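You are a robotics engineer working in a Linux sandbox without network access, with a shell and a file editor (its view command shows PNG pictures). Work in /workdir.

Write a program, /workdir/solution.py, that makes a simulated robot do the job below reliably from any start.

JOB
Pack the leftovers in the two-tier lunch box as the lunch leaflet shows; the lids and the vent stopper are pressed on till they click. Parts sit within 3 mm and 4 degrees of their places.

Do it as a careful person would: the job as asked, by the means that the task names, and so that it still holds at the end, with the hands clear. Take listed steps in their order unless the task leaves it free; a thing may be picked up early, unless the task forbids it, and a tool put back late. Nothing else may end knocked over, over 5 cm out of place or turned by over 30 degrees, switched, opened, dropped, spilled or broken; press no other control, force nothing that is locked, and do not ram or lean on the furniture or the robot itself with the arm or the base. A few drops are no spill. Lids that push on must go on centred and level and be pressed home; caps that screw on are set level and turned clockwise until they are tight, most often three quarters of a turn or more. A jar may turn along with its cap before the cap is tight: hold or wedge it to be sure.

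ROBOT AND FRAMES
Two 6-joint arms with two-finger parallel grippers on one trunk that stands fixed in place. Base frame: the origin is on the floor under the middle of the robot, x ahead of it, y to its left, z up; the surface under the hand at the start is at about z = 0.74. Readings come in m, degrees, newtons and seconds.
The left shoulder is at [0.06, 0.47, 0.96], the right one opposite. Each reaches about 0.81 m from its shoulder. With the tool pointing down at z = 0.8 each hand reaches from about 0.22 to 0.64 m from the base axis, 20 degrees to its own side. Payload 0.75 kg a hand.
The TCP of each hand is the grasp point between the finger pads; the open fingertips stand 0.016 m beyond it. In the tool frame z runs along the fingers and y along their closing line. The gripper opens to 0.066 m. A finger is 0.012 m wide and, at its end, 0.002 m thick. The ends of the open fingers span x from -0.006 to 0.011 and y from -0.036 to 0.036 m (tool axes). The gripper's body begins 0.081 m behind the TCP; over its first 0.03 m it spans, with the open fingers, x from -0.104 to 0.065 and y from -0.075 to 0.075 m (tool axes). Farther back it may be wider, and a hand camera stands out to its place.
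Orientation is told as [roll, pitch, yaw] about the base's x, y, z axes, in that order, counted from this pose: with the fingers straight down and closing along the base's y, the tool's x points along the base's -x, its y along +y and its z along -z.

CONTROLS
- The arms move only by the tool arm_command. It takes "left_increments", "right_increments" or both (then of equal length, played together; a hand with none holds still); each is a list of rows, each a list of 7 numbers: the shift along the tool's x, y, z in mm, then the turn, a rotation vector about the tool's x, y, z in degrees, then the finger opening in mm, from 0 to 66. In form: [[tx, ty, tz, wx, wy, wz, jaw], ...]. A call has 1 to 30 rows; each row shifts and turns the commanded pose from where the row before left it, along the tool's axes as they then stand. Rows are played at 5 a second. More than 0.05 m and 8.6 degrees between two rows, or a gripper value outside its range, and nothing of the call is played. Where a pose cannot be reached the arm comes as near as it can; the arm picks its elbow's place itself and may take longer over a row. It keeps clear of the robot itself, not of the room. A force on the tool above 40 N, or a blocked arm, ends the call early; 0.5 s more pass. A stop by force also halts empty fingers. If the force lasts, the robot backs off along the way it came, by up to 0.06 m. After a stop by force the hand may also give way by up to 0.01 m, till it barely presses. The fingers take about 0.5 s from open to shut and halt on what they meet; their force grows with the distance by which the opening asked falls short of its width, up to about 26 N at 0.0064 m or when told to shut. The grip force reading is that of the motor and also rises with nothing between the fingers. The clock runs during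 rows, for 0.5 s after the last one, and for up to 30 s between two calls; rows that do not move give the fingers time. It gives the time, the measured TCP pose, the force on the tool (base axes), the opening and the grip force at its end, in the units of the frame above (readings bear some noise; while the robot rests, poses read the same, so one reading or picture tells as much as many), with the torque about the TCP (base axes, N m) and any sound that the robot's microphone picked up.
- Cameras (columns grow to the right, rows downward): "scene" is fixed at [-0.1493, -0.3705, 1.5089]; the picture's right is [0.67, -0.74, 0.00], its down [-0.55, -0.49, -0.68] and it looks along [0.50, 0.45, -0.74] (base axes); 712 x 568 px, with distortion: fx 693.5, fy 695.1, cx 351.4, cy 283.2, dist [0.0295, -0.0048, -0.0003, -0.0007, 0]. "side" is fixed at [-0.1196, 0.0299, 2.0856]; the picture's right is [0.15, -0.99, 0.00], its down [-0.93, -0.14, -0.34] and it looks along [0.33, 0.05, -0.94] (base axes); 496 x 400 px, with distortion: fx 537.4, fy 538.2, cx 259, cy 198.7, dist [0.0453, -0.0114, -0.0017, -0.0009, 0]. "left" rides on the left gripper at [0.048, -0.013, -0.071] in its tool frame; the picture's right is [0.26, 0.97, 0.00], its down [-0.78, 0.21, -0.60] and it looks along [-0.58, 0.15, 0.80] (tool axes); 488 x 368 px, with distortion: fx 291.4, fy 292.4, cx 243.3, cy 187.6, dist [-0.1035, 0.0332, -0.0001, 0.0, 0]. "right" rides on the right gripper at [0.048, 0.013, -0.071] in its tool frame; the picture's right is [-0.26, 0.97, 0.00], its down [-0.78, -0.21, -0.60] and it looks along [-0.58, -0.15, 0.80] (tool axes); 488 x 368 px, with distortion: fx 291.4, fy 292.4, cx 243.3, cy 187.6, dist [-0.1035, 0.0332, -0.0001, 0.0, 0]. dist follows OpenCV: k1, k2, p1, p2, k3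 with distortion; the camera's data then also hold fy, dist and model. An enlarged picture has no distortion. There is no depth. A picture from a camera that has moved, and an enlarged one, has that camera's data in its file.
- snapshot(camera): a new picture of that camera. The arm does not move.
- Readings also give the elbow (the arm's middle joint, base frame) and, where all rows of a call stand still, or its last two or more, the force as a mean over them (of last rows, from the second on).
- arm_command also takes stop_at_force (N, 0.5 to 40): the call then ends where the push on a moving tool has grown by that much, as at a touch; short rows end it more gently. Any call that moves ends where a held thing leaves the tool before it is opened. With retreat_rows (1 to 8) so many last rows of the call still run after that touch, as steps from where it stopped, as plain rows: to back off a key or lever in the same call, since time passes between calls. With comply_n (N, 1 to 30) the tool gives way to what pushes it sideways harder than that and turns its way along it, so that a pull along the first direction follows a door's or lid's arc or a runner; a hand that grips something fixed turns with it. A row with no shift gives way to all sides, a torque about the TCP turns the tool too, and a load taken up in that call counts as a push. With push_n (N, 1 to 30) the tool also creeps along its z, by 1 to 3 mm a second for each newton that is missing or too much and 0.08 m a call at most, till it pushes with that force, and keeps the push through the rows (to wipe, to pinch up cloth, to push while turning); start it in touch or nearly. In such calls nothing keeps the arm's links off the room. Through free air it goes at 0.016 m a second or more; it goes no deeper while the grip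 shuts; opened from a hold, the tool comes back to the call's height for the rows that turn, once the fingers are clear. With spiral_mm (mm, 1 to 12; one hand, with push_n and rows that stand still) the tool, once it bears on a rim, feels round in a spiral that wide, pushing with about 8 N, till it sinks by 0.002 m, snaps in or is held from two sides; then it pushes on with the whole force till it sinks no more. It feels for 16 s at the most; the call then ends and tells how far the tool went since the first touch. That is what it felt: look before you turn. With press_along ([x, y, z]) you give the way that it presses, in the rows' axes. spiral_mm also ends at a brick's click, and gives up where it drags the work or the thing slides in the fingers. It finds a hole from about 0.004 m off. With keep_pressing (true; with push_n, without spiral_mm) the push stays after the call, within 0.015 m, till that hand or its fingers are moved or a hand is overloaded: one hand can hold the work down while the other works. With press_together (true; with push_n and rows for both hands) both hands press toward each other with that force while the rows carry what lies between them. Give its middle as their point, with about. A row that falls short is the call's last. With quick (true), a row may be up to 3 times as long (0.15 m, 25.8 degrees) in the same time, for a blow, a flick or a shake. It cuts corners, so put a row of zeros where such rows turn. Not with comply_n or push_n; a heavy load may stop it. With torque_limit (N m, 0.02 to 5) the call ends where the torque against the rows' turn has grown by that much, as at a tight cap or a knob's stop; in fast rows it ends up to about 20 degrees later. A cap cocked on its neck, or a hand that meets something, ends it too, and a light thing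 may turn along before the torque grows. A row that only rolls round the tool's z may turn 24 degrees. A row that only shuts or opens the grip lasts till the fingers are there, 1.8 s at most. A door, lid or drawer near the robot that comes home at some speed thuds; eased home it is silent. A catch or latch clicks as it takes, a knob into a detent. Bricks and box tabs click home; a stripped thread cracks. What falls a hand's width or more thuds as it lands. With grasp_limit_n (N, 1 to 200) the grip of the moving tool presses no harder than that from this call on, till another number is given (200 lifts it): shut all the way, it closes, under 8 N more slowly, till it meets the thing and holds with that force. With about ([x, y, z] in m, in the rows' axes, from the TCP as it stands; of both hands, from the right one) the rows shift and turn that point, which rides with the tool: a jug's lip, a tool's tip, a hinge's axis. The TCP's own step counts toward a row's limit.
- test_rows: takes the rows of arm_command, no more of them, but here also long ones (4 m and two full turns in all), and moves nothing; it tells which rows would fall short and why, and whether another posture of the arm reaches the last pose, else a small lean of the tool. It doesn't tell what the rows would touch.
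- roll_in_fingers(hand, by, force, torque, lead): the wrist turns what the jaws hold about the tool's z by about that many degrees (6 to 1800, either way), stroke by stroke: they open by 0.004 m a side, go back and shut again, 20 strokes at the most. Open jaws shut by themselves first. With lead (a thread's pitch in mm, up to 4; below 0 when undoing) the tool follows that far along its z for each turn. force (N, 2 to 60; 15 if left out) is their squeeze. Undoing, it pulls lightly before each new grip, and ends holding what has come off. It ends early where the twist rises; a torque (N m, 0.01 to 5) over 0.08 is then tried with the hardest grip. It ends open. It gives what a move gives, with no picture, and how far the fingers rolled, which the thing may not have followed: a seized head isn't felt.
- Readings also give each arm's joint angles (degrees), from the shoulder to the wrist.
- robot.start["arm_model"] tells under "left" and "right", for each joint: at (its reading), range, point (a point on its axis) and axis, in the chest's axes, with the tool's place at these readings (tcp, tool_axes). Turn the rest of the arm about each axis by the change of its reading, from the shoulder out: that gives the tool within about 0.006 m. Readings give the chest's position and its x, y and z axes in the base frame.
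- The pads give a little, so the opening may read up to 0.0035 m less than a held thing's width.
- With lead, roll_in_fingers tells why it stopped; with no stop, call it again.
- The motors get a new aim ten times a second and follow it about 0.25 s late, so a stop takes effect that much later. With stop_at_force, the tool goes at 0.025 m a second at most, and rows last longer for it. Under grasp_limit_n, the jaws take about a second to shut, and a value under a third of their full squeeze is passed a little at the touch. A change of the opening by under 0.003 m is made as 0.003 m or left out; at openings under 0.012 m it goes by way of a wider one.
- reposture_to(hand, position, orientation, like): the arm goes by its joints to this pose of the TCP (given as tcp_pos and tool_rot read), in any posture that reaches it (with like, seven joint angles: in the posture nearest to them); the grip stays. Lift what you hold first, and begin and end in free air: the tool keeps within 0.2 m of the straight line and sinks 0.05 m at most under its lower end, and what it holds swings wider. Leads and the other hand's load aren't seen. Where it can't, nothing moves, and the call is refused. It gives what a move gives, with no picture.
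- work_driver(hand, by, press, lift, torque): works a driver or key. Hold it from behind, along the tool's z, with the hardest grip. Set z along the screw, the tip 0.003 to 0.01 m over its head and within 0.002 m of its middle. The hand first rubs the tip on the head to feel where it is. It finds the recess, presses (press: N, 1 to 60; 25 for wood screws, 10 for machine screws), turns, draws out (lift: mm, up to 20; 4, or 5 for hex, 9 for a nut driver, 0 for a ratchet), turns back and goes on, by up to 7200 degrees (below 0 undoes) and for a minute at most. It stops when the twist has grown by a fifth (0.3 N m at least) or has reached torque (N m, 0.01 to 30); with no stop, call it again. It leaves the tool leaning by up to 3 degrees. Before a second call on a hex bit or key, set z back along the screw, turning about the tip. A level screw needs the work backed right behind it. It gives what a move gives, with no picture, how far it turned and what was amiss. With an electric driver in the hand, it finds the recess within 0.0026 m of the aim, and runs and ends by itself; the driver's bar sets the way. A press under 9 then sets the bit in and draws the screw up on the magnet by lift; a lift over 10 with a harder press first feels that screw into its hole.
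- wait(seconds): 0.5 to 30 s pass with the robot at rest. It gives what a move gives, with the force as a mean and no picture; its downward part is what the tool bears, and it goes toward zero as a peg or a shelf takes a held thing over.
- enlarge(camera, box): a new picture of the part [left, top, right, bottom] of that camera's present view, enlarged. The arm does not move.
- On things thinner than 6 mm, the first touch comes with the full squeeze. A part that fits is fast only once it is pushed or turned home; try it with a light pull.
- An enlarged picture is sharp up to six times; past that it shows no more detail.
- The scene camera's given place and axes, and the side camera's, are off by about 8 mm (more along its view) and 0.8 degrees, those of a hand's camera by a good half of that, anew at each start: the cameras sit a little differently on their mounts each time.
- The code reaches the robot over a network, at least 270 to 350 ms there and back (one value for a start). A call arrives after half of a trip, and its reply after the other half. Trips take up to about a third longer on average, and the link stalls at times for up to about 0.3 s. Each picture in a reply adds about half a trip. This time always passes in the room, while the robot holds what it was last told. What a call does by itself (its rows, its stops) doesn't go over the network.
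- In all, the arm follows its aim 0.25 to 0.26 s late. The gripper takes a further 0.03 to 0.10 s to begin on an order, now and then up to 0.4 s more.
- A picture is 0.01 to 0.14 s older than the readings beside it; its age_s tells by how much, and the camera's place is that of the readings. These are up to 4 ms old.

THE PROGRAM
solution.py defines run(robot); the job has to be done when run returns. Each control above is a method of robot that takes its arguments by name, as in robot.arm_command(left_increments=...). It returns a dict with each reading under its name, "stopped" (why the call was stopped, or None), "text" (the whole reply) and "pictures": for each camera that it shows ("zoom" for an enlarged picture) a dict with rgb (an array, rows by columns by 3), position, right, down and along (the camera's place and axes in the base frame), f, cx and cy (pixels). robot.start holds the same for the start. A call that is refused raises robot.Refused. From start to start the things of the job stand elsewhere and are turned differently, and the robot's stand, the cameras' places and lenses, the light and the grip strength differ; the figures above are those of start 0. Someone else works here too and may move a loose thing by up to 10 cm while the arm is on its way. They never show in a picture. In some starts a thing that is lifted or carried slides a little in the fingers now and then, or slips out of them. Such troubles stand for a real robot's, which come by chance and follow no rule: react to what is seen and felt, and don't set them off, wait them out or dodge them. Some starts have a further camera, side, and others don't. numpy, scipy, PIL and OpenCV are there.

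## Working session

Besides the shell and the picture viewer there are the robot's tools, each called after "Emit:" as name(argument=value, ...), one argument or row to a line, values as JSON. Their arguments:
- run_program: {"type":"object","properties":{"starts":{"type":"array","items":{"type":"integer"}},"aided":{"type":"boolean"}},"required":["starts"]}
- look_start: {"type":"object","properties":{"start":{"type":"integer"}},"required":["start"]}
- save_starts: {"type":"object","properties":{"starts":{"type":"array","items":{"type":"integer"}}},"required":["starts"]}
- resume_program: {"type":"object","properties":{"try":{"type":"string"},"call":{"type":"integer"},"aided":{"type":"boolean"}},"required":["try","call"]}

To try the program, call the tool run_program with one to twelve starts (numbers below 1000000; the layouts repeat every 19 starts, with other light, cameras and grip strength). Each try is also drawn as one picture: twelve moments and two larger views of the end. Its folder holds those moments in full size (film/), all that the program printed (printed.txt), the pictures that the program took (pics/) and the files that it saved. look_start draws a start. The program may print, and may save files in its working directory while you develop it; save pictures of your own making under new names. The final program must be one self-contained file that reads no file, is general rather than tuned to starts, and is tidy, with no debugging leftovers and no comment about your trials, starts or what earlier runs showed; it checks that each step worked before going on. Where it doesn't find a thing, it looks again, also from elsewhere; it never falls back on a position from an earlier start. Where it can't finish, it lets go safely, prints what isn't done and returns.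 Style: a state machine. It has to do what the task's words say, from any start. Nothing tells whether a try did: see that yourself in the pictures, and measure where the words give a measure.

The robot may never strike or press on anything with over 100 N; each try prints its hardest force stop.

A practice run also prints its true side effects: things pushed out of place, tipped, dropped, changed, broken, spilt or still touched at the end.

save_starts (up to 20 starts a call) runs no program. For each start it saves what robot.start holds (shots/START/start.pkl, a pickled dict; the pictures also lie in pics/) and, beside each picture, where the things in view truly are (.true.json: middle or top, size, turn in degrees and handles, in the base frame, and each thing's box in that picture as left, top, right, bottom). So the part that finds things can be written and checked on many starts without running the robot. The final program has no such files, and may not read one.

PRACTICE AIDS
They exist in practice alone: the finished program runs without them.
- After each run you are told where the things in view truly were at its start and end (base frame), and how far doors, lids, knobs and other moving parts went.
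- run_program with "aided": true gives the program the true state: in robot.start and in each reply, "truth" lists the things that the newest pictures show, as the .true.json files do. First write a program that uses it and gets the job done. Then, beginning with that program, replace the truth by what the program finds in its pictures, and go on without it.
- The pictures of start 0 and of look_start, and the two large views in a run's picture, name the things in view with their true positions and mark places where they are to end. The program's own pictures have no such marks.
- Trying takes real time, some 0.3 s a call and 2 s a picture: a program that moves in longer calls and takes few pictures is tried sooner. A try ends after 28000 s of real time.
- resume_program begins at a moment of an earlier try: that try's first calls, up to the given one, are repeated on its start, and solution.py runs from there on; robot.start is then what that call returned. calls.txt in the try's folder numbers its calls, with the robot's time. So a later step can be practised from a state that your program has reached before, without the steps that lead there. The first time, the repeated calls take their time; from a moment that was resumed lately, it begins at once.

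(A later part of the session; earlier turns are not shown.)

```bash
cd /workdir && sed -n 1,420p src/80_job.py
```

```text
# ---------------------------------------------------------------- the job

class Step:
    """One part of the leaflet: a kind of thing and its place in mm, on the box's topmost tier or on its lid.

    The long side of the box runs along x, and row 1 is the one farther from the robot. A part that sits on
    another follows it by the share snug.
    """

    def __init__(self, kind, x, row, z, yaw=0, on=None, snug=0.0):
        self.kind, self.x, self.row, self.z, self.yaw = kind, x * MM, row, z * MM, yaw * DEG
        self.on, self.snug = on, snug


ROWS, ROW_OFFSET = (1, -1), 31 * MM
STEPS = [
    Step(DIVIDER, 0, 0, 4, 90),
    *(Step(CHICKEN, -51, row, 4) for row in ROWS),
    *(Step(SPINACH, -51, row, 26, on=CHICKEN, snug=0.5) for row in ROWS),
    *(Step(RICE, 51, row, 4) for row in ROWS),
    Step(UPPER_TIER, 0, 0, 48),
    Step(DIVIDER, 0, 0, 10, 90),
    *(Step(POT, -51, row, 10) for row in ROWS),
    *(step for row in ROWS for step in (Step(POT_LID, -51, row, 26.6, on=POT, snug=1.0),
                                        Step(SEALED_POT, -51, row, 10))),
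    *(Step(CUP, 51, row, 10) for row in ROWS),
    *(Step(PLUM, 51, row, 11.2, on=CUP, snug=0.5) for row in ROWS),
    Step(BOX_LID, 0, 0, 45),
    Step(STOPPER, 0, 0, 29),
]
COVERS = (UPPER_TIER, BOX_LID)
GUIDED = (DIVIDER, POT_LID, STOPPER, *COVERS)  # parts that their seats hold in place

# Tool poses from which the table is surveyed: x, y, z, yaw and pitch.
OUTLOOKS = {
    "right": [(0.38, -0.26, 1.06, 0, 20), (0.33, -0.12, 1.06, 0, 15), (0.30, -0.04, 0.98, 90, 10),
              (0.30, -0.08, 0.92, 30, 5), (0.38, -0.08, 0.97, -90, 10), (0.46, -0.20, 1.02, -165, 15),
              (0.46, -0.20, 0.96, -10, 5)],
    "left": [(0.33, 0.08, 1.04, -60, 15), (0.30, 0.03, 0.97, -90, 10), (0.34, 0.04, 0.92, -60, 0),
             (0.34, 0.20, 1.06, 0, 15), (0.45, 0.20, 1.02, -165, 15), (0.38, 0.42, 1.06, 0, 20),
             (0.38, 0.26, 0.97, 90, 10), (0.42, 0.52, 0.96, -60, 10)],
}
PATIENCE = 10  # setbacks that one step may have
NUDGES = MM * np.array([(0, 0, 0), (0, 0, 0), (0, 1.3, 0), (0, -1.3, 0), (1.3, 0, 0), (-1.3, 0, 0)])
HARDEST_PUSH = 33.0
SHORT_LIFT = 4 * MM


class Job:
    """The state machine. Each state is a method that returns the next state."""

    def __init__(self, robot):
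        self.robot, self.scene = robot, Scene()
        self.arms = [Arm(robot, "right"), Arm(robot, "left")]
        self.planner, self.eyes = Planner(self.scene, self.arms), Eyes(robot, self.scene)
        self.todo, self.doubtful = list(STEPS), []
        self.box, self.far_row = None, 1  # the topmost tier or lid, and the side of its far row
        self.arm, self.thing, self.leg = self.arms[0], None, None
        self.previewed = self.origin = self.last_seen = None
        self.setbacks = self.corrections = self.relays = self.jams = 0

    def run(self):
        state = self.survey
        while state:
            try:
                state = state()
            except (Interrupted, OutOfReach, self.robot.Refused) as trouble:
                self.arm = getattr(trouble, "arm", self.arm)
                state = self.setback(self.recover)

    def setback(self, remedy):
        """Counts a setback. When patience is at an end, only what puts the load down is still tried."""
        self.setbacks += 1
        self.planner.whim = 0.5 * (self.setbacks - 1)
        if self.setbacks > PATIENCE + 5:
            return self.report
        if self.setbacks > PATIENCE + 3 and self.arm.load:
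            return self.let_go
        if self.setbacks > PATIENCE and remedy != self.recover:
            return self.put_back if self.arm.load else self.finish
        return remedy

    # -- places

    @property
    def step(self):
        return self.todo[0]

    @property
    def clicked(self):
        return any(arm.clicked for arm in self.arms)

    def nominal_goal(self):
        step = self.step
        proud = step.kind.press.proud if step.kind.press and not self.clicked else 0.0
        return self.box.pose @ flat_pose(step.x, step.row * self.far_row * ROW_OFFSET, step.z + proud, step.yaw)

    def base(self):
        """The packed thing that the present step's part sits on, or None."""
        return min((thing for thing in self.scene.packed() if thing.kind is self.step.on),
                   key=lambda thing: norm((thing.pose - self.nominal_goal())[:2, 3]), default=None)

    def goal(self):
        goal, base = self.nominal_goal(), self.base()
        return shifted(goal, self.step.snug * (base.pose - goal)[:3, 3] * (1, 1, 0)) if base else goal

    def destination(self):
        """Where the thing of the present leg is to stand."""
        if not self.leg.last:
            return self.leg.place
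        return self.goal() @ pose(NUDGES[self.jams]) @ self.leg.place

    def over_destination(self):
        return self.planner.hover(self.destination() @ inverse(self.arm.held), self.arm.gap, self.arm.load_points)

    def in_place(self, shift, yaw):
        """Whether the present step's thing stands upright within so many mm and degrees of its goal."""
        off, period = inverse(self.goal()) @ self.thing.pose, self.thing.kind.period
        turned = abs(wrap(yaw_of(off), period)) if period else 0.0
        return norm(off[:2, 3]) < shift * MM and turned < yaw * DEG and tilt_of(off) < 20 * DEG

    # -- moves

    def travel(self, arm, target):
        self.planner.make_way(arm)
        self.arm = arm
        arm.follow(self.planner.way(arm, target))

    def close_in(self, arm, target, thing):
        """Looks from afar, then from the pose that target gives; tells whether a thing is where it should be."""
        self.travel(arm, self.planner.afar(target(), arm.load_points))
        self.eyes.look()
        if thing and self.eyes.misses(thing):
            return False
        arm.move(target())
        self.eyes.look()
        return not (thing and self.eyes.misses(thing))

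    def lower(self, tool, entry):
        """Brings the tool down by stages from the height entry to just over a pose; tells whether the way was free."""
        arm, near = self.arm, 3 * MM
        entry = max(entry, near)
        arm.move(raised(tool, entry), step=10 * MM)
        arm.settle(raised(tool, entry), 0.5 * MM)
        for height in [*np.linspace(entry, near, int((entry + 8 * MM) / (11 * MM)) + 1)[1:], 0.7 * MM]:
            if height < near:
                arm.settle(raised(tool, near), 0.6 * MM, 3)
            arm.move(raised(tool, height), step=6 * MM)
            if (arm.tool - tool)[2, 3] > height + 3.2 * MM:
                return False
        return True

    def withdraw(self):
        """Takes the fingers away from what they touched, up to where they can open wide."""
        self.arm.move(self.planner.stand_off(self.arm.tool), step=9 * MM)
        self.arm.fingers(WIDE_OPEN, 1, grasp_limit_n=FIRM)

    def tour(self, arm, shift=(0, 0, 0)):
        """Views of the table from all outlooks of an arm, and their pictures."""
        self.arm, views, pictures = arm, [], []
        arm.error = arm.surveyed
        for outlook in OUTLOOKS[arm.side]:
            arm.move(shifted(tool_pose(*outlook), shift), step=45 * MM)
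            pictures.append(self.eyes.picture(arm))
            views.append(View(arm, pictures[-1], self.scene.things))
        arm.move(parking(arm), step=45 * MM)
        return views, pictures

    def look_round(self, kind, middle, levels):
        """Looks at a place from three sides; returns the clearest unknown thing of a kind near it, or None."""
        arm, tools = self.planner.vantages(np.r_[middle[:2], max(levels)], 0.24 + kind.size[0] / 2, 3)
        self.eyes.begin(arm, {})
        for tool in tools:
            self.travel(arm, tool)
            self.eyes.look()
        finds = [find for level in levels
                 for find in self.scene.locate(kind, self.eyes.views, np.r_[middle[:2], level], 0.16, 8)]
        quality, thing = max(finds, key=lambda find: find[0], default=(0.0, None))
        return thing if quality > 0.55 else None

    def lose(self, thing):
        """Gives up the known place of a thing."""
        if thing in self.scene.things:
            self.scene.things.remove(thing)
        self.scene.missing.append(thing.kind)
        self.last_seen = thing.middle
        return self.setback(self.search)

    # -- states: finding

    def survey(self):
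        """Calibrates both arms and finds the things."""
        for self.arm in self.arms:
            self.arm.reposture(raised(parking(self.arm), 0.1))
        views = []
        for arm in self.arms:
            own, pictures = self.tour(arm)
            arm.balance = white_balance(pictures)
            calibrate_mount(arm, pictures)
            views += own
        for view in views:
            view.hide_fingers()
        rough_calibration(views)
        self.scene.take_stock(views, DISTINCT, 0.3)
        self.scene.register(views, (20, 12, 8, 4))
        self.scene.take_stock(views, INVENTORY)
        self.scene.register(views, (5, 3, 3))
        for arm in self.arms:
            arm.surveyed = arm.error
        return self.sweep if self.scene.missing else self.choose

    def sweep(self):
        """Looks over the whole table again, from other places, for what is missing."""
        angle, views = 2.4 * self.setbacks, []
        for arm in self.arms:
            self.travel(arm, parking(arm))
            views += self.tour(arm, (0.03 * np.cos(angle), 0.04 * np.sin(angle), 0.03))[0]
        for view in views:
            view.hide_fingers()
        self.scene.take_stock(views, self.scene.missing)
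        return self.choose

    def search(self):
        """Looks round the place where the present step's thing was last."""
        levels = [TABLE_MIDDLE[2]]
        if norm((self.last_seen - self.box.middle)[:2]) < 0.16:
            levels.append(self.goal()[2, 3])
        thing = self.look_round(self.step.kind, self.last_seen, levels)
        if thing:
            self.scene.add_find(thing)
            self.scene.set_on_ground(thing, 7 * MM)
            self.thing, thing.inspected = thing, True
        return self.choose

    def find_box(self):
        """Looks round the place where the box was."""
        box = self.box
        with self.scene.without(self.scene.packed()):
            found = self.look_round(box.kind, box.middle, [box.pose[2, 3]])
        if found is None:
            return self.setback(self.find_box)
        yaw = yaw_of(box.pose) + wrap(yaw_of(found.pose) - yaw_of(box.pose), np.pi)
        self.scene.move_packed(flat_pose(*found.pose[:2, 3], box.pose[2, 3], yaw) @ inverse(box.pose))
        return self.choose

    def claim_box(self):
        """Takes the lower tier as the box, with the chicken's end toward the nearer shoulder."""
        if LOWER_TIER in self.scene.missing:
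            return self.setback(self.sweep)
        self.box = self.scene.all_of(LOWER_TIER)[0]
        self.box.packed = True
        nearest = min((arm.shoulder - self.box.middle for arm in self.arms), key=norm)
        if self.box.pose[:3, 0] @ nearest > 0:
            self.box.pose = self.box.pose @ flat_pose(0, 0, 0, np.pi)
        self.far_row = -np.sign(self.box.pose[:3, 1] @ nearest)
        return self.choose

    # -- states: packing

    def choose(self):
        if not self.todo or self.setbacks > PATIENCE:
            return self.finish
        if self.box is None:
            return self.claim_box
        kind = self.step.kind
        if kind in self.scene.missing:
            return self.setback(self.sweep if self.last_seen is None or self.setbacks % 3 == 2 else self.search)
        if self.thing not in self.scene.things:
            self.thing = min((thing for thing in self.scene.all_of(kind) if not thing.packed),
                             key=lambda thing: norm(thing.middle - self.goal()[:3, 3]))
        if kind is STOPPER and not self.thing.inspected:  # from afar it looks the same standing and lying
            return self.lose(self.thing)
        if self.in_place(6, 10):
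            self.thing.packed = True
            return self.press if kind.press and not self.clicked else self.check
        return self.plan

    def plan(self):
        bed = [self.base()] if self.step.on is CUP else []
        thing = self.thing
        leg = self.leg = self.planner.plan(thing, self.goal(), bed)
        self.jams = 0
        if leg is None:
            return self.lose(thing)
        if not leg.last:
            self.relays += 1
            return self.approach if self.relays < 3 else self.setback(self.approach)
        way = difference(thing.pose @ leg.twin, leg.place)
        leg.short = thing.packed and thing.kind not in GUIDED and norm(way[:3]) < 9 * MM and norm(way[3:]) < 20 * DEG
        leg.place = inverse(self.goal()) @ leg.place
        return self.approach if leg.short else self.preview

    def preview(self):
        """Looks at the goal with the empty hand, in the posture in which the thing will be brought."""
        arm, grip, base = self.leg.arm, self.leg.grip, self.base()
        bulk = apply(inverse(grip), self.thing.kind.bulk)
        self.eyes.begin(arm, {thing: leeway(1.5, 0.3, 1) for thing in (self.thing, base) if thing})
        if not self.close_in(arm, lambda: self.planner.hover(self.destination() @ grip, WIDE_OPEN, bulk),
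                             None if self.in_place(20, 20) and self.step.kind in COVERS else self.box):
            return self.setback(self.find_box)
        self.previewed = arm.error, self.box.pose
        return self.approach

    def approach(self):
        leg, thing = self.leg, self.thing
        self.eyes.begin(leg.arm, {} if leg.short else {thing: leeway(4, 0.7, 5)})
        found = self.close_in(leg.arm, lambda: self.planner.stand_off(thing.pose @ leg.twin @ leg.grip), thing)
        return self.grasp if found else self.lose(thing)

    def grasp(self):
        arm, thing, hold = self.arm, self.thing, self.thing.kind.hold
        self.origin = thing.pose @ self.leg.twin
        tool = self.origin @ self.leg.grip
        arm.fingers(self.leg.opening, 1)
        arm.move(backed(tool, 22 * MM), step=15 * MM)
        arm.settle(backed(tool, 22 * MM), 1.2 * MM, 3)
        arm.move(tool, step=8 * MM)
        if arm.settle(tool, 0.7 * MM, 4) > 3.5 * MM:
            self.withdraw()
            return self.lose(thing)
        self.scene.things.remove(thing)
        arm.load, arm.held, thing.packed = thing, inverse(self.leg.grip), False
        arm.fingers(0.0, 2, grasp_limit_n=hold.squeeze)
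        if arm.holding:  # the fingers centre it along their closing line only
            arm.held = shifted(arm.held, (inverse(arm.tool) @ self.origin - arm.held)[:3, 3] * (1, 0, 1))
            arm.move(raised(arm.tool, SHORT_LIFT) if self.leg.short
                     else self.planner.hover(arm.tool, hold.width, arm.load_points), step=12 * MM)
        if not arm.holding:
            return self.dropped
        return self.set_down if self.leg.short else self.carry

    def carry(self):
        arm, error = self.arm, None
        if self.leg.last:
            error, box_pose = self.previewed
            self.scene.move_packed(box_pose @ inverse(self.box.pose))
        self.eyes.begin(arm, {}, error)
        watched = self.box if self.leg.last and self.step.kind not in COVERS else None
        found = self.close_in(arm, self.over_destination, watched)
        if not arm.holding:
            return self.dropped
        return self.set_down if found else self.setback(self.put_back)

    def set_down(self):
        tool = self.destination() @ inverse(self.arm.held)
        free = self.lower(tool, SHORT_LIFT if self.leg.short else (self.over_destination() - tool)[2, 3] - 9 * MM)
        if free or self.leg.short or not self.leg.last:
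            return self.release
        self.arm.move(self.over_destination(), step=10 * MM)
        self.jams += 1
        return self.carry if self.jams < len(NUDGES) else self.setback(self.put_back)

    def release(self):
        arm, thing = self.arm, self.thing
        thing.pose, thing.packed = self.goal() if self.leg.last else self.leg.place, self.leg.last
        self.scene.things.append(thing)
        arm.load = None
        arm.fingers(max(release_opening(thing.kind.hold), arm.gap + RELEASE), 2)
        self.withdraw()
        return self.choose

    def press(self):
        """Presses a lid or the stopper harder and harder till it clicks."""
        thing, press = self.thing, self.thing.kind.press
        arm, grip = self.planner.touch(thing)
        self.eyes.begin(arm, {thing: leeway(3, 1, 2)})
        if not self.close_in(arm, lambda: self.planner.stand_off(thing.pose @ grip), thing):
            return self.lose(thing)
        if not self.in_place(5, 4):
            return self.setback(self.plan)
        tool = thing.pose @ grip
        arm.fingers(press.gap, 1)
        seated = self.lower(tool, 12 * MM)
        for force in range(8, 48, 4) if seated else ():
            clicked = self.clicked
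            arm.push(arm.joints_for(raised(tool, (arm.tool - tool)[2, 3]), arm.q), [force - 2, force, force])
            if clicked or arm.force[2] > HARDEST_PUSH:
                arm.push(arm.q, [force * 2 / 3, force / 3, 0])
                break
        self.withdraw()
        if not self.clicked:
            return self.setback(self.press if seated and self.setbacks % 2 == 0 else self.plan)
        thing.pose = raised(thing.pose, (self.goal() - thing.pose)[2, 3])
        return self.tick_off if thing.kind is POT_LID else self.check

    def check(self):
        """Measures from above where the part has come to sit, and has it set again if it is off."""
        thing, kind = self.thing, self.thing.kind
        arm, (tool,) = self.planner.vantages(self.box.pose[:3, 3] + 30 * MM * UP, 0.29, 1)
        contents = [other for other in self.scene.packed() if other.kind not in (LOWER_TIER, *GUIDED)]
        self.eyes.begin(arm, {**{other: leeway(2, 0.3, 2) for other in contents if kind not in COVERS},
                              thing: leeway(4, 0.3, 5)})
        self.travel(arm, tool)
        self.eyes.look()
        self.eyes.look(ROUND_SIGHT)
        if kind not in COVERS and self.eyes.misses(self.box):
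            return self.setback(self.find_box)
        if self.eyes.misses(thing):
            return self.lose(thing)
        if self.in_place(3.0 if kind in GUIDED else 1.7 + 0.3 * self.corrections, 2.7 + 0.25 * self.corrections):
            return self.tick_off
        self.corrections += 1
        if self.corrections < 5 and not self.clicked:
            return self.plan
        if not self.clicked:
            self.doubtful.append(kind)
        return self.tick_off

    def tick_off(self):
        thing, base, scene = self.thing, self.base(), self.scene
        thing.pose = raised(thing.pose, (self.goal() - thing.pose)[2, 3])
        if thing.kind is DIVIDER:
            thing.pose = self.goal()
        elif thing.kind is POT_LID:
            scene.things[:] = [other for other in scene.things if other not in (thing, base)]
            scene.things.append(Thing(SEALED_POT, raised(thing.pose, (base.pose - thing.pose)[2, 3])))
        elif thing.kind in COVERS:
            scene.things[:] = [other for other in scene.things if not other.packed or other.kind.floor or other is thing]
```

```bash
cd /workdir && sed -n 420,480p src/80_job.py && cat src/30_shapes.py
```

```text
            scene.things[:] = [other for other in scene.things if not other.packed or other.kind.floor or other is thing]
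            for tier in scene.packed():
                tier.covered = tier is not thing
            yaw = yaw_of(self.box.pose) + wrap(yaw_of(thing.pose) - yaw_of(self.box.pose), np.pi)
            self.box, thing.pose = thing, flat_pose(*thing.pose[:3, 3], yaw)
        self.todo.pop(0)
        self.thing = self.last_seen = None
        self.setbacks = self.corrections = self.relays = self.planner.whim = 0
        for arm in self.arms:
            arm.clicked = False
        return self.choose

    # -- states: trouble and the end

    def recover(self):
        """Frees the arm after a move that was cut short."""
        arm = self.arm
        arm.regain(25 * MM)
        if arm.load:
            return self.put_back if arm.holding else self.dropped
        self.withdraw()
        return self.choose if self.scene.all_of(*INVENTORY) else self.survey

    def dropped(self):
        arm, thing = self.arm, self.thing
        thing.pose, arm.load = arm.tool @ arm.held, None
        arm.fingers(self.leg.opening, 1)
        self.withdraw()
        return self.lose(thing)

    def put_back(self):
        self.leg.place, self.leg.last, self.leg.short = self.origin, False, False
        return self.carry

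    def let_go(self):
        """Lowers the load straight down till it rests on something, and opens the hand."""
        arm = self.arm
        arm.command, height = arm.read, apply(arm.tool, arm.load_points)[:, 2].min() - TABLE_Z
        with suppress(Interrupted):
            arm.play([raised(arm.read, -depth) for depth in np.arange(0, height, 4 * MM)], stop_at_force=8)
        arm.command, arm.load = arm.read, None
        arm.fingers(min(WIDE_OPEN, arm.gap + 10 * MM))
        arm.regain(80 * MM)
        return self.finish

    def finish(self):
        for arm in self.arms:
            self.travel(arm, parking(arm))
        return self.report

    def report(self):
        if self.todo:
            print("Not done:", ", ".join(step.kind.name for step in self.todo))
        if self.doubtful:
            print("Perhaps out of place:", ", ".join(kind.name for kind in self.doubtful))
        if not self.todo and not self.doubtful:
            print("The lunch box is packed.")


def run(robot):
    Job(robot).run()


# ---------------------------------------------------------------- shapes (sizes are given in mm)

def rings(*profile, count=32):
    """Points of a round body from (radius, height) pairs."""
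    angles = np.arange(count) * 2 * np.pi / count
    return MM * np.vstack([np.c_[r * np.cos(angles), r * np.sin(angles), np.full(count, z)] for r, z in profile])


def block(length, width, bottom, top, corner=0.1):
    """Points of an upright block with rounded corners."""
    arcs = rings((1000, 0), (1000, 0), count=16) @ turn(UP * np.pi / 16).T
    points = arcs * corner + np.sign(arcs) * (length / 2 - corner, width / 2 - corner, 0)
    points[:, 2] = np.repeat((bottom, top), 16)
    return points * MM


def ball(radius, height):
    angles = np.linspace(-80, 80, 13) * DEG
    return rings(*zip(radius * np.cos(angles), height / 2 * (1 + np.sin(angles))))


def lump(contour, *profile):
    """Points of a body from its contour and (scale, height) pairs."""
    return MM * np.vstack([np.c_[np.multiply(contour, scale), np.full(len(contour), z)] for scale, z in profile])


def basin(length, width, floor, top, wall):
    """Walls and bottom of an open box. The bottom is set low, since fingers may come near it."""
    return [block(length, width, floor - 6, floor - FLOOR_SLACK / MM),
            *(block(wall, width, 0, top) + (side * (length - wall) / 2 * MM, 0, 0) for side in (1, -1)),
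            *(block(length, wall, 0, top) + (0, side * (width - wall) / 2 * MM, 0) for side in (1, -1))]


def finger(gap, side, lengths=(0, 38), play=0.0):
    """Corners of a finger in the tool frame, at some lengths behind its tip."""
    return MM * np.array([(x, side * (gap / 2 / MM + y), 16 - h) for h in lengths
                          for x in (-1.0 - 0.325 * h, np.interp(h, (0, 54, 64), (9.3, 20.4, 30)))
                          for y in (0.083 * h - 0.15, min(0.1 + 0.424 * h, 29) + play)])


def hand_points(gap):
    """Points on the hand in the tool frame, and the room that each of them needs."""
    fingers = np.vstack([finger(gap, side, range(0, 82, 2), 1.2) for side in (1, -1)])
    body = [(x, y, -81) for x in np.linspace(-104, 65, 7) for y in np.linspace(-75, 75, 7)]
    body += [(x, y, -125) for x in (-104, -20, 65) for y in (-75, 0, 75)] + [(55, 20, -66), (55, -20, -66)]
    rest = np.vstack([np.multiply(body, MM), rings((60, -200), count=8)])
    return np.vstack([fingers, rest]), np.r_[np.zeros(len(fingers)), np.full(len(rest), 4 * MM)]


FLOOR_SLACK = 4 * MM
TIP = np.array([4.0, 0.0, 16.0]) * MM  # midway between the ends of the fingers, in the tool frame
DIRECTIONS = np.vstack([UP, -UP, rings(*((1000 * np.cos(a), 1000 * np.sin(a)) for a in np.arange(-2, 3) * 30 * DEG),
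                                       count=16)])
SLIGHT, MODERATE, STEEP = (0, 10, 20), (0, 10, 20, 28), (0, 10, 20, 28, 36, 44)


class Hold:
    """How a kind of thing is gripped: its width, the squeeze in N, and tool poses in the thing's frame."""

    def __init__(self, width, squeeze, centre, depth, pitches, rolls=(0,), yaws=(0,), lowest=2.0, sway=0.0):
        self.width, self.squeeze, self.grips = width * MM, squeeze, []
        self.sway = sway * DEG  # how far it may tilt in the fingers, where that can be seen
        pitches, rolls = (sorted({a * sign for a in angles for sign in (1, -1)}) for angles in (pitches, rolls))
        for angles in product(yaws, pitches, rolls):
            self.add(centre, depth, tool_rotation(*np.radians(angles)), lowest)

    def add(self, centre, depth, rotation, lowest=2.0):
        """The fingers end depth beyond the centre, but stay lowest above the underside."""
        tips = np.vstack([finger(self.width + 6 * MM, side, (0,)) for side in (1, -1)]) - TIP
        spare = centre[2] - lowest + (tips @ rotation[2]).min() / MM
        reach = UP * min(depth, spare / -rotation[2, 2]) * MM
        self.grips.append(pose(np.multiply(centre, MM) + rotation @ (reach - TIP), rotation))


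class Press:
    """How a part is pressed home: the fingertips, gap apart, bear on its top. It stands proud till it clicks."""

    def __init__(self, top, gap, proud):
        self.gap, self.proud, self.grips = gap * MM, proud * MM, []
        for pitch in (4, -4, 12, -12, 20, -20):
            rotation = tool_rotation(0.0, pitch * DEG)
            corner = TIP - (5 * MM * np.sign(rotation[2, 0]), 0, 0)
            self.grips.append(pose(top * MM * UP - rotation @ corner, rotation))


class Kind:
    """Look and size of one kind of thing. Its frame stands on the middle of its underside."""

    def __init__(self, name, colour, parts, period=None, roughness=0.1, solids=None, floor=None, hold=None,
                 press=None, lying=False, crest=-1, glossy=False):
        self.name, self.colour, self.hold, self.press = name, colour, hold, press
        self.parts = parts if isinstance(parts, list) else [parts]  # convex bodies that show in its colour
        self.points = np.vstack(self.parts)
        self.period = period  # turn after which it looks the same; None if it is round
        self.roughness = roughness * MM  # how far its outline strays from the model
        self.crest = crest * MM  # height from which on its outline stands out from its shadow
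        self.glossy = glossy  # its sides lose their colour when they are seen at a slant
        self.floor = floor and floor * MM  # height at which things stand in it
        self.bodies = solids or self.parts  # convex bodies that make it up
        self.solids = [(points.min(0), points.max(0), (points @ DIRECTIONS.T).max(0)) for points in self.bodies]
        self.bulk = np.vstack(self.bodies)
        self.size = np.r_[2 * np.abs(self.bulk[:, :2]).max(0), self.bulk[:, 2].max()]
        self.middle = UP * self.size[2] / 2
        self.rests = [np.eye(4)]
        if lying:
            self.rests.append(pose((0, self.size[2] / 2, self.size[1] / 2), turn((np.pi / 2, 0, 0))))
        # Moves that leave it looking the same.
        self.twins = [flat_pose(0, 0, 0, yaw) for yaw in np.arange(0, 2 * np.pi - DEG, period or 15 * DEG)]
        if lying and period:
            self.twins += [twin @ pose(2 * self.middle, turn((np.pi, 0, 0))) for twin in self.twins]


class Thing:
    def __init__(self, kind, where):
        self.kind, self.pose = kind, where
        self.packed = self.covered = self.inspected = False

    @property
    def colour(self):
        """In the box, with no wood behind it, orange is still told when it glares."""
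        return "amber" if self.packed and self.kind.colour == "orange" else self.kind.colour

    @property
    def middle(self):
        return apply(self.pose, self.kind.middle)

    @property
    def points(self):
        return apply(self.pose, self.kind.bulk)


# ---------------------------------------------------------------- the things of the job

FIRM, GENTLE = 200, 4
FLANGE = MM * np.array([(x, side * (10 - bevel), z) for bevel, z in ((2, 0), (0, 4.5), (0, 31.5), (2, 36))
                        for x in (57.5, 61.5 - bevel) for side in (1, -1)])
CHICKEN_CONTOUR = [(34.9, 0), (33.5, 7), (26.7, 12.8), (18.5, 18.3), (5.9, 19.3), (-6, 19.4), (-18.5, 18.3),
                   (-28.1, 13.5), (-32.4, 6.7), (-34.4, 0), (-34.4, -7.2), (-30.2, -14.5), (-19.7, -19.5),
                   (-6.4, -20.8), (5.9, -19.2), (16.9, -16.7), (26.3, -12.6), (33.3, -6.9)]
SHEET = MM * np.array([(x, y, z) for x, z in ((0, 4), (148, 261)) for y in (-210, 210)])
SHEET_FOOT = block(195, 420, 0, 3) + (97.5 * MM, 0, 0)

LOWER_TIER = Kind("lower tier", "teal", block(196, 130, 0, 54, 7), np.pi, 0.3, basin(196, 130, 4, 54, 2.5), 4,
                  crest=53)
UPPER_TIER = Kind("upper tier", "cream", block(196, 130, 6, 54, 7), np.pi, 0.3, basin(196, 130, 10, 54, 2.5), 10,
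                  Hold(2.5, FIRM, (0, 63.75, 36), 3, SLIGHT, yaws=(0, 180), sway=3), crest=53)
BOX_LID = Kind("lid", "teal", block(196, 130, 9, 12, 2), np.pi, 0.2,
               [block(196, 130, 0, 12), block(70, 22, 12, 30), rings((8.5, 30), (8.5, 36.5))],
               hold=Hold(22, FIRM, (0, 0, 20), 5, SLIGHT, lowest=14.5, sway=2), press=Press(12, 27, 3.5), crest=11)
DIVIDER = Kind("divider", "orange", [block(117, 3, 0.2, 35.8), FLANGE, FLANGE * (-1, 1, 1)], np.pi, 0.3,
               hold=Hold(3, FIRM, (-28, 0, 22), 3, SLIGHT, sway=1), lying=True, glossy=True)
CHICKEN = Kind("chicken piece", "roast", lump(CHICKEN_CONTOUR, (0.75, 0), (1, 7), (1, 14), (0.8, 19), (0.5, 22)),
               2 * np.pi, 0.45, hold=Hold(40, GENTLE, (-2, -0.6, 10.5), 6, SLIGHT, (0, 7, 14, 17, 24), (0, 180)))
SPINACH = Kind("spinach clump", "green", rings((11, 0), (15, 4), (16.5, 10), (14.5, 14), (8, 16)), roughness=0.8,
               hold=Hold(33, GENTLE, (0, 0, 8), 5, STEEP, (0, 7), lowest=3))
RICE = Kind("rice ball", "rice", rings((15, 0), (19, 6), (20.8, 14), (20.5, 22), (15, 29.5), (8, 32)), roughness=0.7,
            hold=Hold(42, GENTLE, (0, 0, 17), 4, STEEP, (0, 7)))
POT = Kind("sauce pot", "sauce", rings((17.8, 25.9), (17.8, 26)), solids=[rings((19, 0), (19, 26))],
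           hold=Hold(38, 7, (0, 0, 18), 2, STEEP))
POT_LID = Kind("pot lid", "pink", rings((22.5, 0), (22.5, 11)), hold=Hold(45, 7, (0, 0, 6), 3, MODERATE),
               press=Press(11, 0, 1.4))
SEALED_POT = Kind("closed pot", "pink", rings((22.5, 16.6), (22.5, 27.6)), hold=Hold(45, 7, (0, 0, 22.6), 3, STEEP),
                  solids=[*POT.bodies, rings((22.5, 16.6), (22.5, 27.6))])
CUP = Kind("fluted cup", "yellow", rings((24.5, 22.9), (24.5, 23)), roughness=0.3, solids=[rings((17.5, 0), (24.5, 23))],
           hold=Hold(49, GENTLE, (0, 0, 21), 6, STEEP))
PLUM = Kind("plum", "purple", ball(15.3, 30), hold=Hold(31, GENTLE, (0, 0, 15), 3, STEEP))
STOPPER = Kind("vent stopper", "orange", [rings((10.5, 7.5), (10.5, 18), (9.5, 19)), rings((3.6, 0), (5, 2), (5, 8))],
               hold=Hold(21, 7, (0, 0, 13), 3, STEEP, lowest=8.5), press=Press(19, 0, 1.3), lying=True)
TRAY = Kind("tray", "plain", block(319, 289, 6, 10, 17), np.pi, 1.0, basin(319, 289, 4, 10, 9), 4)
MAT = Kind("mat", "plain", block(322, 300, 6, 10, 17), np.pi, 1.0, basin(322, 300, 4, 10, 9), 4)
LEAFLET = Kind("leaflet", "plain", [SHEET, SHEET_FOOT], 2 * np.pi, 1.0, [np.vstack([SHEET, SHEET_FOOT])])
DECK = Kind("deck", "black", block(344, 1200, 0, 833))

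# What lies on its side is stood up with the tool leaning one way before and the other way after.
for lean in (38 * DEG, 52 * DEG):
    for side in (1, -1):
        STOPPER.hold.add((0, 0, 13), 3, tool_rotation(0.0, side * lean), 8.5)
        DIVIDER.hold.add((59.4, side * (2.9 + 5.2 * np.cos(lean)), 22), 0, tool_rotation(np.pi / 2, side * lean))
```

```bash
cd /workdir && cat src/40_vision.py src/70_eyes.py
```

```text
# ---------------------------------------------------------------- seeing

# For each colour, the ranges of hue (degrees), saturation and brightness: score 0, 1, 1, 0 at the four marks.
ANY = (-999, -998, 998, 999)
COLOURS = {
    "teal": ((140, 160, 200, 215), (0.12, 0.35, 2, 3), (0.03, 0.08, 2, 3)),
    "cream": ((34, 39, 90, 120), (0.03, 0.08, 0.28, 0.42), (0.25, 0.4, 2, 3)),
    "orange": ((5, 14, 28, 35), (0.48, 0.62, 2, 3), (0.1, 0.2, 2, 3)),
    "amber": ((5, 14, 42, 55), (0.15, 0.6, 2, 3), (0.1, 0.2, 2, 3)),
    "roast": ((5, 18, 39, 44), (0.3, 0.66, 2, 3), (0.05, 0.12, 2, 3)),
    "green": ((45, 58, 120, 150), (0.05, 0.2, 2, 3), (0.02, 0.06, 0.55, 0.8)),
    "rice": ((28, 36, 65, 90), (0.035, 0.1, 0.28, 0.42), (0.12, 0.25, 2, 3)),
    "sauce": ((38, 43, 65, 80), (0.2, 0.42, 2, 3), (0.25, 0.45, 2, 3)),
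    "yellow": ((36, 43, 62, 75), (0.45, 0.62, 2, 3), (0.18, 0.32, 2, 3)),
    "pink": ((-55, -40, -8, 2), (0.25, 0.45, 2, 3), (0.15, 0.3, 2, 3)),
    "purple": ((-70, -45, 0, 14), (0.12, 0.28, 2, 3), (0.02, 0.06, 0.5, 0.7)),
    "plain": (ANY, (-2, -1, 0.15, 0.36), (0.12, 0.25, 2, 3)),
    "black": (ANY, ANY, (-2, -1, 0.15, 0.45)),
}
GAMMA = 2.2
# Further ranges for colours that glare or lie in the hand's shade.
OTHER_LIGHT = {
    "sauce": ((28, 33, 60, 70), (0.45, 0.55, 2, 3), (0.08, 0.15, 0.55, 0.65)),
    "cream": (ANY, (-2, -1, 0.1, 0.2), (0.86, 0.94, 2, 3)),
    "orange": ((5, 14, 50, 58), (0.5, 0.65, 2, 3), (0.93, 0.97, 2, 3)),
    "amber": ((5, 14, 65, 75), (0.16, 0.3, 2, 3), (0.93, 0.97, 2, 3)),
}


def sample(image, pixels, outside=0.0):
    pixels = np.asarray(pixels, np.float32)
    return cv2.remap(image, pixels[..., 0], pixels[..., 1], cv2.INTER_LINEAR, borderValue=outside)


def white_balance(pictures):
    """Gains that make the commonest near-grey of the pictures neutral."""
    pixels = np.vstack([picture["rgb"][::2, ::2].reshape(-1, 3) for picture in pictures]).astype(float)
    pixels = np.log(pixels[(pixels.max(1) < 245) & (pixels.min(1) > 60)])
    edges = np.arange(-0.18, 0.181, 0.006)
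    counts = np.histogram2d(pixels[:, 0] - pixels[:, 1], pixels[:, 2] - pixels[:, 1], (edges, edges))[0]
    red, blue = np.unravel_index(ndimage.gaussian_filter(counts, 2).argmax(), counts.shape)
    return np.exp(-np.array([edges[red] + 0.003, 0.0, edges[blue] + 0.003])).astype(np.float32)


class View:
    """A picture of a hand camera, with the arm's readings at the time."""

    def __init__(self, arm, picture, things=()):
        self.arm, self.gap, self.things = arm, arm.gap, things
        self.rgb = cv2.GaussianBlur(picture["rgb"].astype(np.float32) / 255, (0, 0), 0.7)
        self.light = cv2.GaussianBlur((picture["rgb"].astype(np.float32) / 255) ** GAMMA, (0, 0), 0.7)
        self.focus, self.middle = picture["f"], np.array([picture["cx"], picture["cy"]])
        self.q = arm.solve(camera_pose(picture) @ inverse(arm.mount), arm.q)
        self.load = arm.gravity(self.q)
        self.jitter = np.zeros(6)
        self.scores, self.known = {}, (None, None)
        self.hidden = np.zeros(self.rgb.shape[:2], np.float32)

    def hide_fingers(self):
        mount = inverse(self.arm.mount @ small_pose(self.arm.error[10:]))
        for sign in (1, -1):
            for lengths in ((0, 54), (52, 62, 68)):
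                self.cover(self.pixels(apply(mount, finger(self.gap, sign, lengths))), 2)

    def cover(self, pixels, margin):
        hull = cv2.convexHull(np.clip(pixels, -9000, 9000).round().astype(np.int32))
        cv2.fillConvexPoly(self.hidden, hull, 1.0)
        cv2.polylines(self.hidden, [hull], True, 1.0, 2 * margin)

    def blocked(self, points, own):
        """Which points of the thing own lie behind other things."""
        behind = np.zeros(len(points), bool)
        for thing in self.things:
            if thing is own:
                continue
            ends = apply(inverse(thing.pose), np.vstack([points, self.camera[:3, 3]]))
            low, high, heights = ends.min(0), ends.max(0), ends @ DIRECTIONS.T
            rise = heights[-1] - heights[:-1] + 1e-12
            for least, most, offsets in thing.kind.solids:
                if np.all(least < high) and np.all(most > low):
                    crossing = (offsets - heights[:-1]) / rise
                    enters, leaves = np.where(rise < 0, crossing, -9).max(1), np.where(rise > 0, crossing, 1).min(1)
                    behind |= (enters > 0.02) & (enters < leaves)
        return behind

    @property
    def camera(self):
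        key = self.arm.error.tobytes() + self.jitter.tobytes()
        if key != self.known[0]:
            self.known = key, displaced(self.arm.true_camera(self.q, self.load, self.arm.error), self.jitter)
        return self.known[1]

    def pixels(self, local):
        return self.middle + self.focus * local[..., :2] / np.maximum(local[..., 2:], 1e-3)

    def project(self, points):
        return self.pixels(apply(inverse(self.camera), points))

    @cached_property
    def hsv(self):
        # A channel that is nearly clipped says little about the cast, and bright colours come out paler.
        gains = 1 + (self.arm.balance - 1) * np.clip((1 - self.rgb) / 0.15, 0, 1)
        hue, saturation, value = cv2.split(cv2.cvtColor(self.rgb * gains, cv2.COLOR_RGB2HSV))
        return (hue + 90) % 360 - 90, saturation / (1.55 - 0.8 * value), value

    def score(self, colour):
        if colour not in self.scores:
            scores = [np.prod([np.interp(channel, marks, (0, 1, 1, 0)) for channel, marks in zip(self.hsv, ranges)], 0)
                      for ranges in (COLOURS[colour], OTHER_LIGHT.get(colour)) if ranges]
            self.scores[colour] = np.max(scores, 0).astype(np.float32)
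        return self.scores[colour]


def outline(view, kind, where, spacing=4.0):
    """Model points along the outline of a thing in a view, with their pixels and outward normals."""
    hulls, found = [], [np.empty((0, 8))]
    for points in kind.parts:
        local = apply(inverse(view.camera) @ where, points)
        if local[:, 2].min() < 0.015:
            continue
        pixels = view.pixels(local)
        hull = cv2.convexHull(pixels.astype(np.float32), returnPoints=False).ravel()
        following = np.roll(hull, -1)
        sides = pixels[following] - pixels[hull]
        lengths = np.linalg.norm(sides, axis=1) + 1e-9
        normals = sides[:, ::-1] * (1, -1) / lengths[:, None]
        ends = np.cumsum(lengths)
        count = int(np.clip(ends[-1] / spacing, 24, 300))
        marks = (np.arange(count) + 0.5) * ends[-1] / count
        side = np.searchsorted(ends, marks)
        share = (1 - (ends[side] - marks) / lengths[side])[:, None]
        model = points[hull[side]] * (1 - share) + points[following[side]] * share
        found.append(np.c_[model, view.project(apply(where, model)), normals[side], np.full(count, len(hulls))])
        hulls.append((normals, (normals * pixels[hull]).sum(1)))
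    found = np.vstack(found)
    for index, (normals, offsets) in enumerate(hulls):
        found = found[(found[:, 7] == index) | ((found[:, 3:5] @ normals.T - offsets).max(1) > 1.5)]
    found = found[found[:, 2] > kind.crest]
    if kind.glossy:
        slant = ((view.middle - found[:, 3:5]) * found[:, 5:7]).sum(1) / view.focus
        facing = np.c_[found[:, 5:7], slant] @ view.camera[2, :3]
        found = found[(facing > -0.02) | (facing < -0.35)]
    return found[:, :3], found[:, 3:5], found[:, 5:7]


PLAIN_SHARE = 0.25


def steepness(light, edges, colour):
    """How fast lines of colour samples change across their edges; mere shading of the inner colour counts little."""
    change = np.gradient(light, axis=1)
    if colour == "cream":  # the lit rim is brighter than both the wall and what lies beyond
        return np.maximum(-change[..., 2], 0)
    rows = np.arange(len(light))[:, None]
    inner, outer = (light[rows, np.clip(edges[:, None] + span, 0, light.shape[1] - 1)].mean(1)
                    for span in (np.arange(-6, -1), np.arange(3, 8)))
    other = outer - inner * ((outer * inner).sum(1) / ((inner ** 2).sum(1) + 1e-9))[:, None]
    other /= np.linalg.norm(other, axis=1)[:, None] + 1e-9
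    return np.maximum((change * other[:, None]).sum(2), 0) + PLAIN_SHARE * np.linalg.norm(change, axis=2)


class Sighting:
    """The edges of one thing in one view, sought within reach pixels of where it is expected."""

    def __init__(self, view, thing, reach):
        self.view, self.thing, self.swell = view, thing, 0.0
        points, pixels, normals = outline(view, thing.kind, thing.pose)
        width = int(max(4, reach))
        steps = np.arange(-2 * reach - width, 2 * reach + width + 1) / 2
        lines = pixels[:, None] + steps[:, None] * normals[:, None]
        self.seen, self.visible = 0.0, 0
        self.points, self.normals, self.offsets = points[:0], normals[:0], np.empty(0)
        hidden = sample(view.hidden, lines, 1.0) > 0.1 if len(points) else np.True_
        if hidden.all():
            return
        profile = sample(view.score(thing.colour), lines)
        sums = np.cumsum(profile, 1)
        drop = (2 * sums[:, width:-width] - sums[:, :-2 * width] - sums[:, 2 * width:]) / width
        drop[ndimage.maximum_filter1d(hidden, 7, 1)[:, width:-width]] = 0
        best = width + (drop * np.exp(-0.5 * (steps[width:-width] / reach) ** 2)).argmax(1)
        rows = np.arange(len(points))
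        strength = drop[rows, best - width]
        # The colours tell which edge it is; the steepest change of the picture tells just where it lies.
        slope = steepness(sample(view.light, lines), best, thing.colour)
        near = slope.astype(float) ** 4 * np.exp(-0.5 * ((steps - steps[best, None] - 0.25) / 1.0) ** 2) + 1e-30
        shift = (near * steps).sum(1) / near.sum(1)
        visible = ~hidden[:, len(steps) // 2 - 3:len(steps) // 2 + 4].any(1)
        visible &= ~view.blocked(apply(thing.pose, points), thing)
        good = visible & (strength > 0.25)
        self.seen, self.visible = visible.mean(), visible.sum()
        self.points, self.normals = points[good], normals[good]
        self.offsets = (pixels[good] * normals[good]).sum(1) + shift[good]

    def misses(self):
        """Distance of each edge from the outline in pixels, the edge's place, and its pixels per metre there."""
        view = self.view
        world = apply(self.thing.pose, self.points)
        local = apply(inverse(view.camera), world)
        slant = (local[:, :2] * self.normals).sum(1) / local[:, 2]
        gradient = (np.c_[self.normals, -slant] * (view.focus / local[:, 2:])) @ view.camera[:3, :3].T
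        return (view.pixels(local) * self.normals).sum(1) - self.offsets + self.swell, world, gradient

    def noise(self, gradient, blur=1.0):
        return np.hypot(0.5 * blur, self.thing.kind.roughness * np.linalg.norm(gradient, axis=1).mean())

    def agreeing(self):
        """How many of the visible places on the outline have their edge close by."""
        if not len(self.points):
            return 0
        miss, _, gradient = self.misses()
        noise = self.noise(gradient)
        return int((np.abs(miss - self.swell + np.clip(self.swell, -2 * noise, 2 * noise)) < 2.5 * noise).sum())


def displaced(a, twist):
    """Pose a, shifted and turned about its own origin along the base axes."""
    return pose(a[:3, 3] + twist[:3], turn(twist[3:]) @ a[:3, :3])


class Belief:
    """By how much some things that move as one may be off their poses, along and about the axes of a frame."""

    def __init__(self, things, spread, frame=None):
        self.expected = {thing: thing.pose for thing in things}
        self.spread, self.offset = spread, np.zeros(6)
        self.frame = pose(things[0].middle) if frame is None else frame

    def move(self, step):
        self.offset = self.offset + step
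        for thing, expected in self.expected.items():
            thing.pose = self.frame @ small_pose(self.offset) @ inverse(self.frame) @ expected


JITTER = np.r_[[0.3 * MM] * 3, [0.06 * DEG] * 3]


def adjust(sightings, beliefs, arms=(), blur=1.0, rounds=3):
    """Moves the things that have a belief, and the calibration of the arms, till the outlines lie on the edges."""
    sightings = [s for s in sightings if len(s.points) > 3]
    views = [view for view in dict.fromkeys(s.view for s in sightings) if view.arm in arms]
    views = views if len(views) > 1 else []
    owners = {thing: belief for belief in beliefs for thing in belief.expected}
    columns, size = {}, 0
    for group, width in ((beliefs, 6), (arms, 16), (views, 6), (sightings, 1)):
        for member in group:
            columns[member] = np.arange(size, size + width)
            size += width
    for _ in range(rounds):
        spread, offset = np.ones(size), np.zeros(size)
        for belief in beliefs:
            spread[columns[belief]], offset[columns[belief]] = belief.spread, belief.offset
        for arm in arms:
            spread[columns[arm]], offset[columns[arm]] = arm.spread, arm.error - arm.expected
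        for view in views:
            spread[columns[view]], offset[columns[view]] = JITTER, view.jitter
        levers = {view: view.arm.camera_levers(view.q, view.load) for view in {s.view for s in sightings}}
        normal, pull = np.zeros((size, size)), np.zeros(size)
        for s in sightings:
            miss, world, gradient = s.misses()
            noise = s.noise(gradient, blur)
            spread[columns[s]], offset[columns[s]] = noise, s.swell
            parts = {s: np.ones((len(miss), 1))}
            if s.thing in owners:
                belief = owners[s.thing]
                pivot, axes = apply(belief.frame, belief.offset[:3]), belief.frame[:3, :3]
                parts[belief] = np.c_[gradient @ axes, np.cross(world - pivot, gradient) @ axes]
            moved = -np.c_[gradient, np.cross(world - s.view.camera[:3, 3], gradient)]
            if s.view in views:
                parts[s.view] = moved
            if s.view.arm in arms:
                parts[s.view.arm] = moved @ levers[s.view]
            jacobian, index = np.hstack(list(parts.values())), np.concatenate([columns[member] for member in parts])
            # Neighbouring edges err alike, so a long outline counts for less than its length.
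            weight = min(1.0, 3 / np.sqrt(len(miss))) / (noise ** 2 + 0.5 * miss ** 2)
            normal[np.ix_(index, index)] += jacobian.T @ (jacobian * weight[:, None])
            pull[index] += jacobian.T @ (weight * miss)
        spread = np.maximum(spread, 1e-9)
        step = -spread * np.linalg.solve(normal * np.outer(spread, spread) + np.eye(size),
                                         pull * spread + offset / spread)
        for belief in beliefs:
            belief.move(step[columns[belief]])
        for arm in arms:
            arm.error = arm.error + step[columns[arm]]
        for view in views:
            view.jitter += step[columns[view]]
        for s in sightings:
            s.swell += step[columns[s]][0]


def leeway(shift, height=0.0, yaw=0.0, tilt=0.0):
    """Spread of a pose from mm and degrees."""
    return np.r_[shift * MM, shift * MM, height * MM, tilt * DEG, tilt * DEG, yaw * DEG]


def agreement(sightings):
    """Share of the visible outline that lies on edges, and how many whole outlines are visible."""
    return (sum(s.agreeing() for s in sightings) / max(1, sum(s.visible for s in sightings)),
            sum(s.seen for s in sightings))


def fit(thing, views, spread, reaches=(12, 6, 3, 3), frame=None):
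    """Draws a thing onto its edges and returns the agreement."""
    beliefs = [Belief([thing], spread, frame)]
    for reach in reaches:
        sightings = [Sighting(view, thing, reach) for view in views]
        adjust(sightings, beliefs, blur=max(1.0, reach / 3), rounds=2)
    return agreement(sightings)


def patches(views, kind, rest, middle, radius, covers=(), cover_score=0.0):
    """Places near middle where the views show a patch of a kind's colour and shape, the clearest first.

    Where the things in covers stand, the colour is taken to match by cover_score.
    """
    points = apply(rest, kind.points)
    size = np.ptp(points[:, :2], axis=0)
    cell = float(np.clip(np.sqrt(size.prod()) / 16, 2 * MM, 10 * MM))
    half = int(norm(size) / 2 / cell) + 5
    ticks = np.arange(-int(radius / cell) - half, int(radius / cell) + half + 1) * cell
    wide = np.linalg.norm(points[:, :2], axis=1)
    level = points[wide > 0.97 * wide.max(), 2]
    grid = np.stack(np.meshgrid(middle[0] + ticks, middle[1] + ticks, middle[2] + (level.mean() + level.max()) / 2),
                    -1)[:, :, 0]
    colour, weight = np.zeros((2, *grid.shape[:2]), np.float32)
    for view in views:
        ray = view.camera[:3, 3] - grid
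        steep = np.clip(3 * (ray[..., 2] / np.linalg.norm(ray, axis=2) - 0.45), 0, 1).astype(np.float32)
        pixels = view.project(grid)
        clear = steep * (1 - sample(view.hidden, pixels, 1.0))
        colour += clear * sample(view.score(kind.colour), pixels)
        weight += clear
    known = (weight > 0.05).astype(np.float32)
    colour = known * colour / np.maximum(weight, 0.05)
    for thing in covers:
        corners = (thing.points[:, :2] - grid[0, 0, :2]) / cell
        cv2.fillConvexPoly(colour, cv2.convexHull(corners.round().astype(np.int32)), cover_score)
    yaws = np.arange(0, kind.period, max(4 * DEG, 3 * cell / size.max())) if kind.period else np.zeros(1)
    responses = []
    for yaw in yaws:
        inner = np.zeros((2 * half + 1,) * 2, np.uint8)
        corners = (points @ turn(UP * yaw).T)[:, :2] / cell + half
        cv2.fillConvexPoly(inner, cv2.convexHull(corners.round().astype(np.int32)), 1)
        ring = cv2.dilate(inner, cv2.getStructuringElement(cv2.MORPH_ELLIPSE, (9, 9))) - inner
        means = []
        for mask in (inner, ring):
            kernel = (mask / mask.sum()).astype(np.float32)
            share = cv2.filter2D(known, -1, kernel)
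            means.append((cv2.filter2D(colour, -1, kernel) / np.maximum(share, 0.01), share))
        responses.append((means[0][0] - means[1][0]) * np.clip(2 * np.minimum(means[0][1], means[1][1]) - 0.2, 0, 1))
    response = np.max(responses, 0)
    peak = (response == ndimage.maximum_filter(response, int(max(size.min(), 25 * MM) / cell) | 1)) & (response > 0.15)
    peak &= np.linalg.norm(grid[..., :2] - middle[:2], axis=2) <= radius
    order = sorted(zip(*np.nonzero(peak)), key=lambda at: -response[at])
    return [flat_pose(*grid[at][:2], middle[2], yaws[np.argmax([r[at] for r in responses])]) @ rest for at in order]


# ---------------------------------------------------------------- looking from close by

WHOLE, ROUND_SIGHT = (0.0, 0.0, 1.0, 1.0), (0.25, 0.03, 0.75, 0.53)  # parts of a hand camera's picture


class Eyes:
    """Takes series of pictures with a hand camera, and keeps the scene and the arm's calibration true to them."""

    def __init__(self, robot, scene):
        self.robot, self.scene = robot, scene
        self.arm, self.views, self.beliefs = None, [], []

    def picture(self, arm, part=WHOLE):
        height, width = self.robot.start["pictures"][arm.side]["rgb"].shape[:2]
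        box = np.multiply(part, (width, height, width, height)).round().astype(int).tolist()
        return self.robot.enlarge(camera=arm.side, box=box)["pictures"]["zoom"]

    def begin(self, arm, doubts, error=None):
        """Starts a series in one posture of the arm, whose error may be known. Some things may be off by a doubt."""
        arm.error = arm.expected = arm.surveyed if error is None else error
        arm.spread = arm.LOCAL_SPREAD * (1.0 if error is None else 0.4)
        self.arm, self.views = arm, []
        packed = [thing for thing in self.scene.packed() if thing not in doubts]
        self.beliefs = [Belief([thing], doubts.get(thing, leeway(0.7, 0.3, 0.7)))
                        for thing in self.scene.things if thing not in packed and thing.kind not in FIXTURES]
        if packed:
            self.beliefs.append(Belief(packed, leeway(1.5, 0.1, 0.7)))

    def look(self, part=WHOLE):
        view = View(self.arm, self.picture(self.arm, part), self.scene.things)
        view.hide_fingers()
        if self.arm.load:
            self.fit_load(view)
        self.views.append(view)
        things = [thing for belief in self.beliefs for thing in belief.expected if not thing.covered]
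        for reach in (14, 7, 4, 3):
            sightings = [Sighting(view, thing, reach) for view in self.views for thing in things]
            things = list(dict.fromkeys(s.thing for s in sightings if s.visible))
            clear = [s for s in sightings if s.visible > 8 and len(s.points) > 0.4 * s.visible]
            adjust(clear, self.beliefs, [self.arm], max(1.0, reach / 3), 2)

    def fit_load(self, view):
        """Finds how the thing in the fingers sits, and hides it in the view. Returns the agreement."""
        arm, thing = view.arm, view.arm.load
        tool, sway = arm.true_tool(view.q), thing.kind.hold.sway
        thing.pose = tool @ arm.held
        spread = np.r_[1.2 * MM, 0.4 * MM, 2.5 * MM, sway, sway, DEG if thing.kind.period else 0.0]
        view.things = ()
        result = fit(thing, [view], spread, (20, 10, 5, 4), tool @ pose(TIP / 2))
        view.things = self.scene.things
        arm.held = inverse(tool) @ thing.pose
        for body in thing.kind.bodies:
            local = apply(inverse(view.camera) @ thing.pose, body)
            view.cover(view.pixels(np.c_[local[:, :2], np.maximum(local[:, 2], 0.01)]), 3)
        return result

    def misses(self, thing):
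        """Whether the newest view shows that a thing is not where it should be, or that it fits better close by."""
        view = self.views[-1]
        quality, seen = agreement([Sighting(view, thing, 3)])
        if seen < 0.15 or quality > 0.85:
            return False
        if quality < 0.4:
            return True
        foot = np.r_[thing.middle[:2], thing.points[:, 2].min()]
        with self.scene.without([thing]):
            rivals = self.scene.locate(thing.kind, [view], foot, 60 * MM)
        return any(other > quality + 0.15 and norm((rival.middle - thing.middle)[:2]) > 6 * MM for other, rival in rivals)
```

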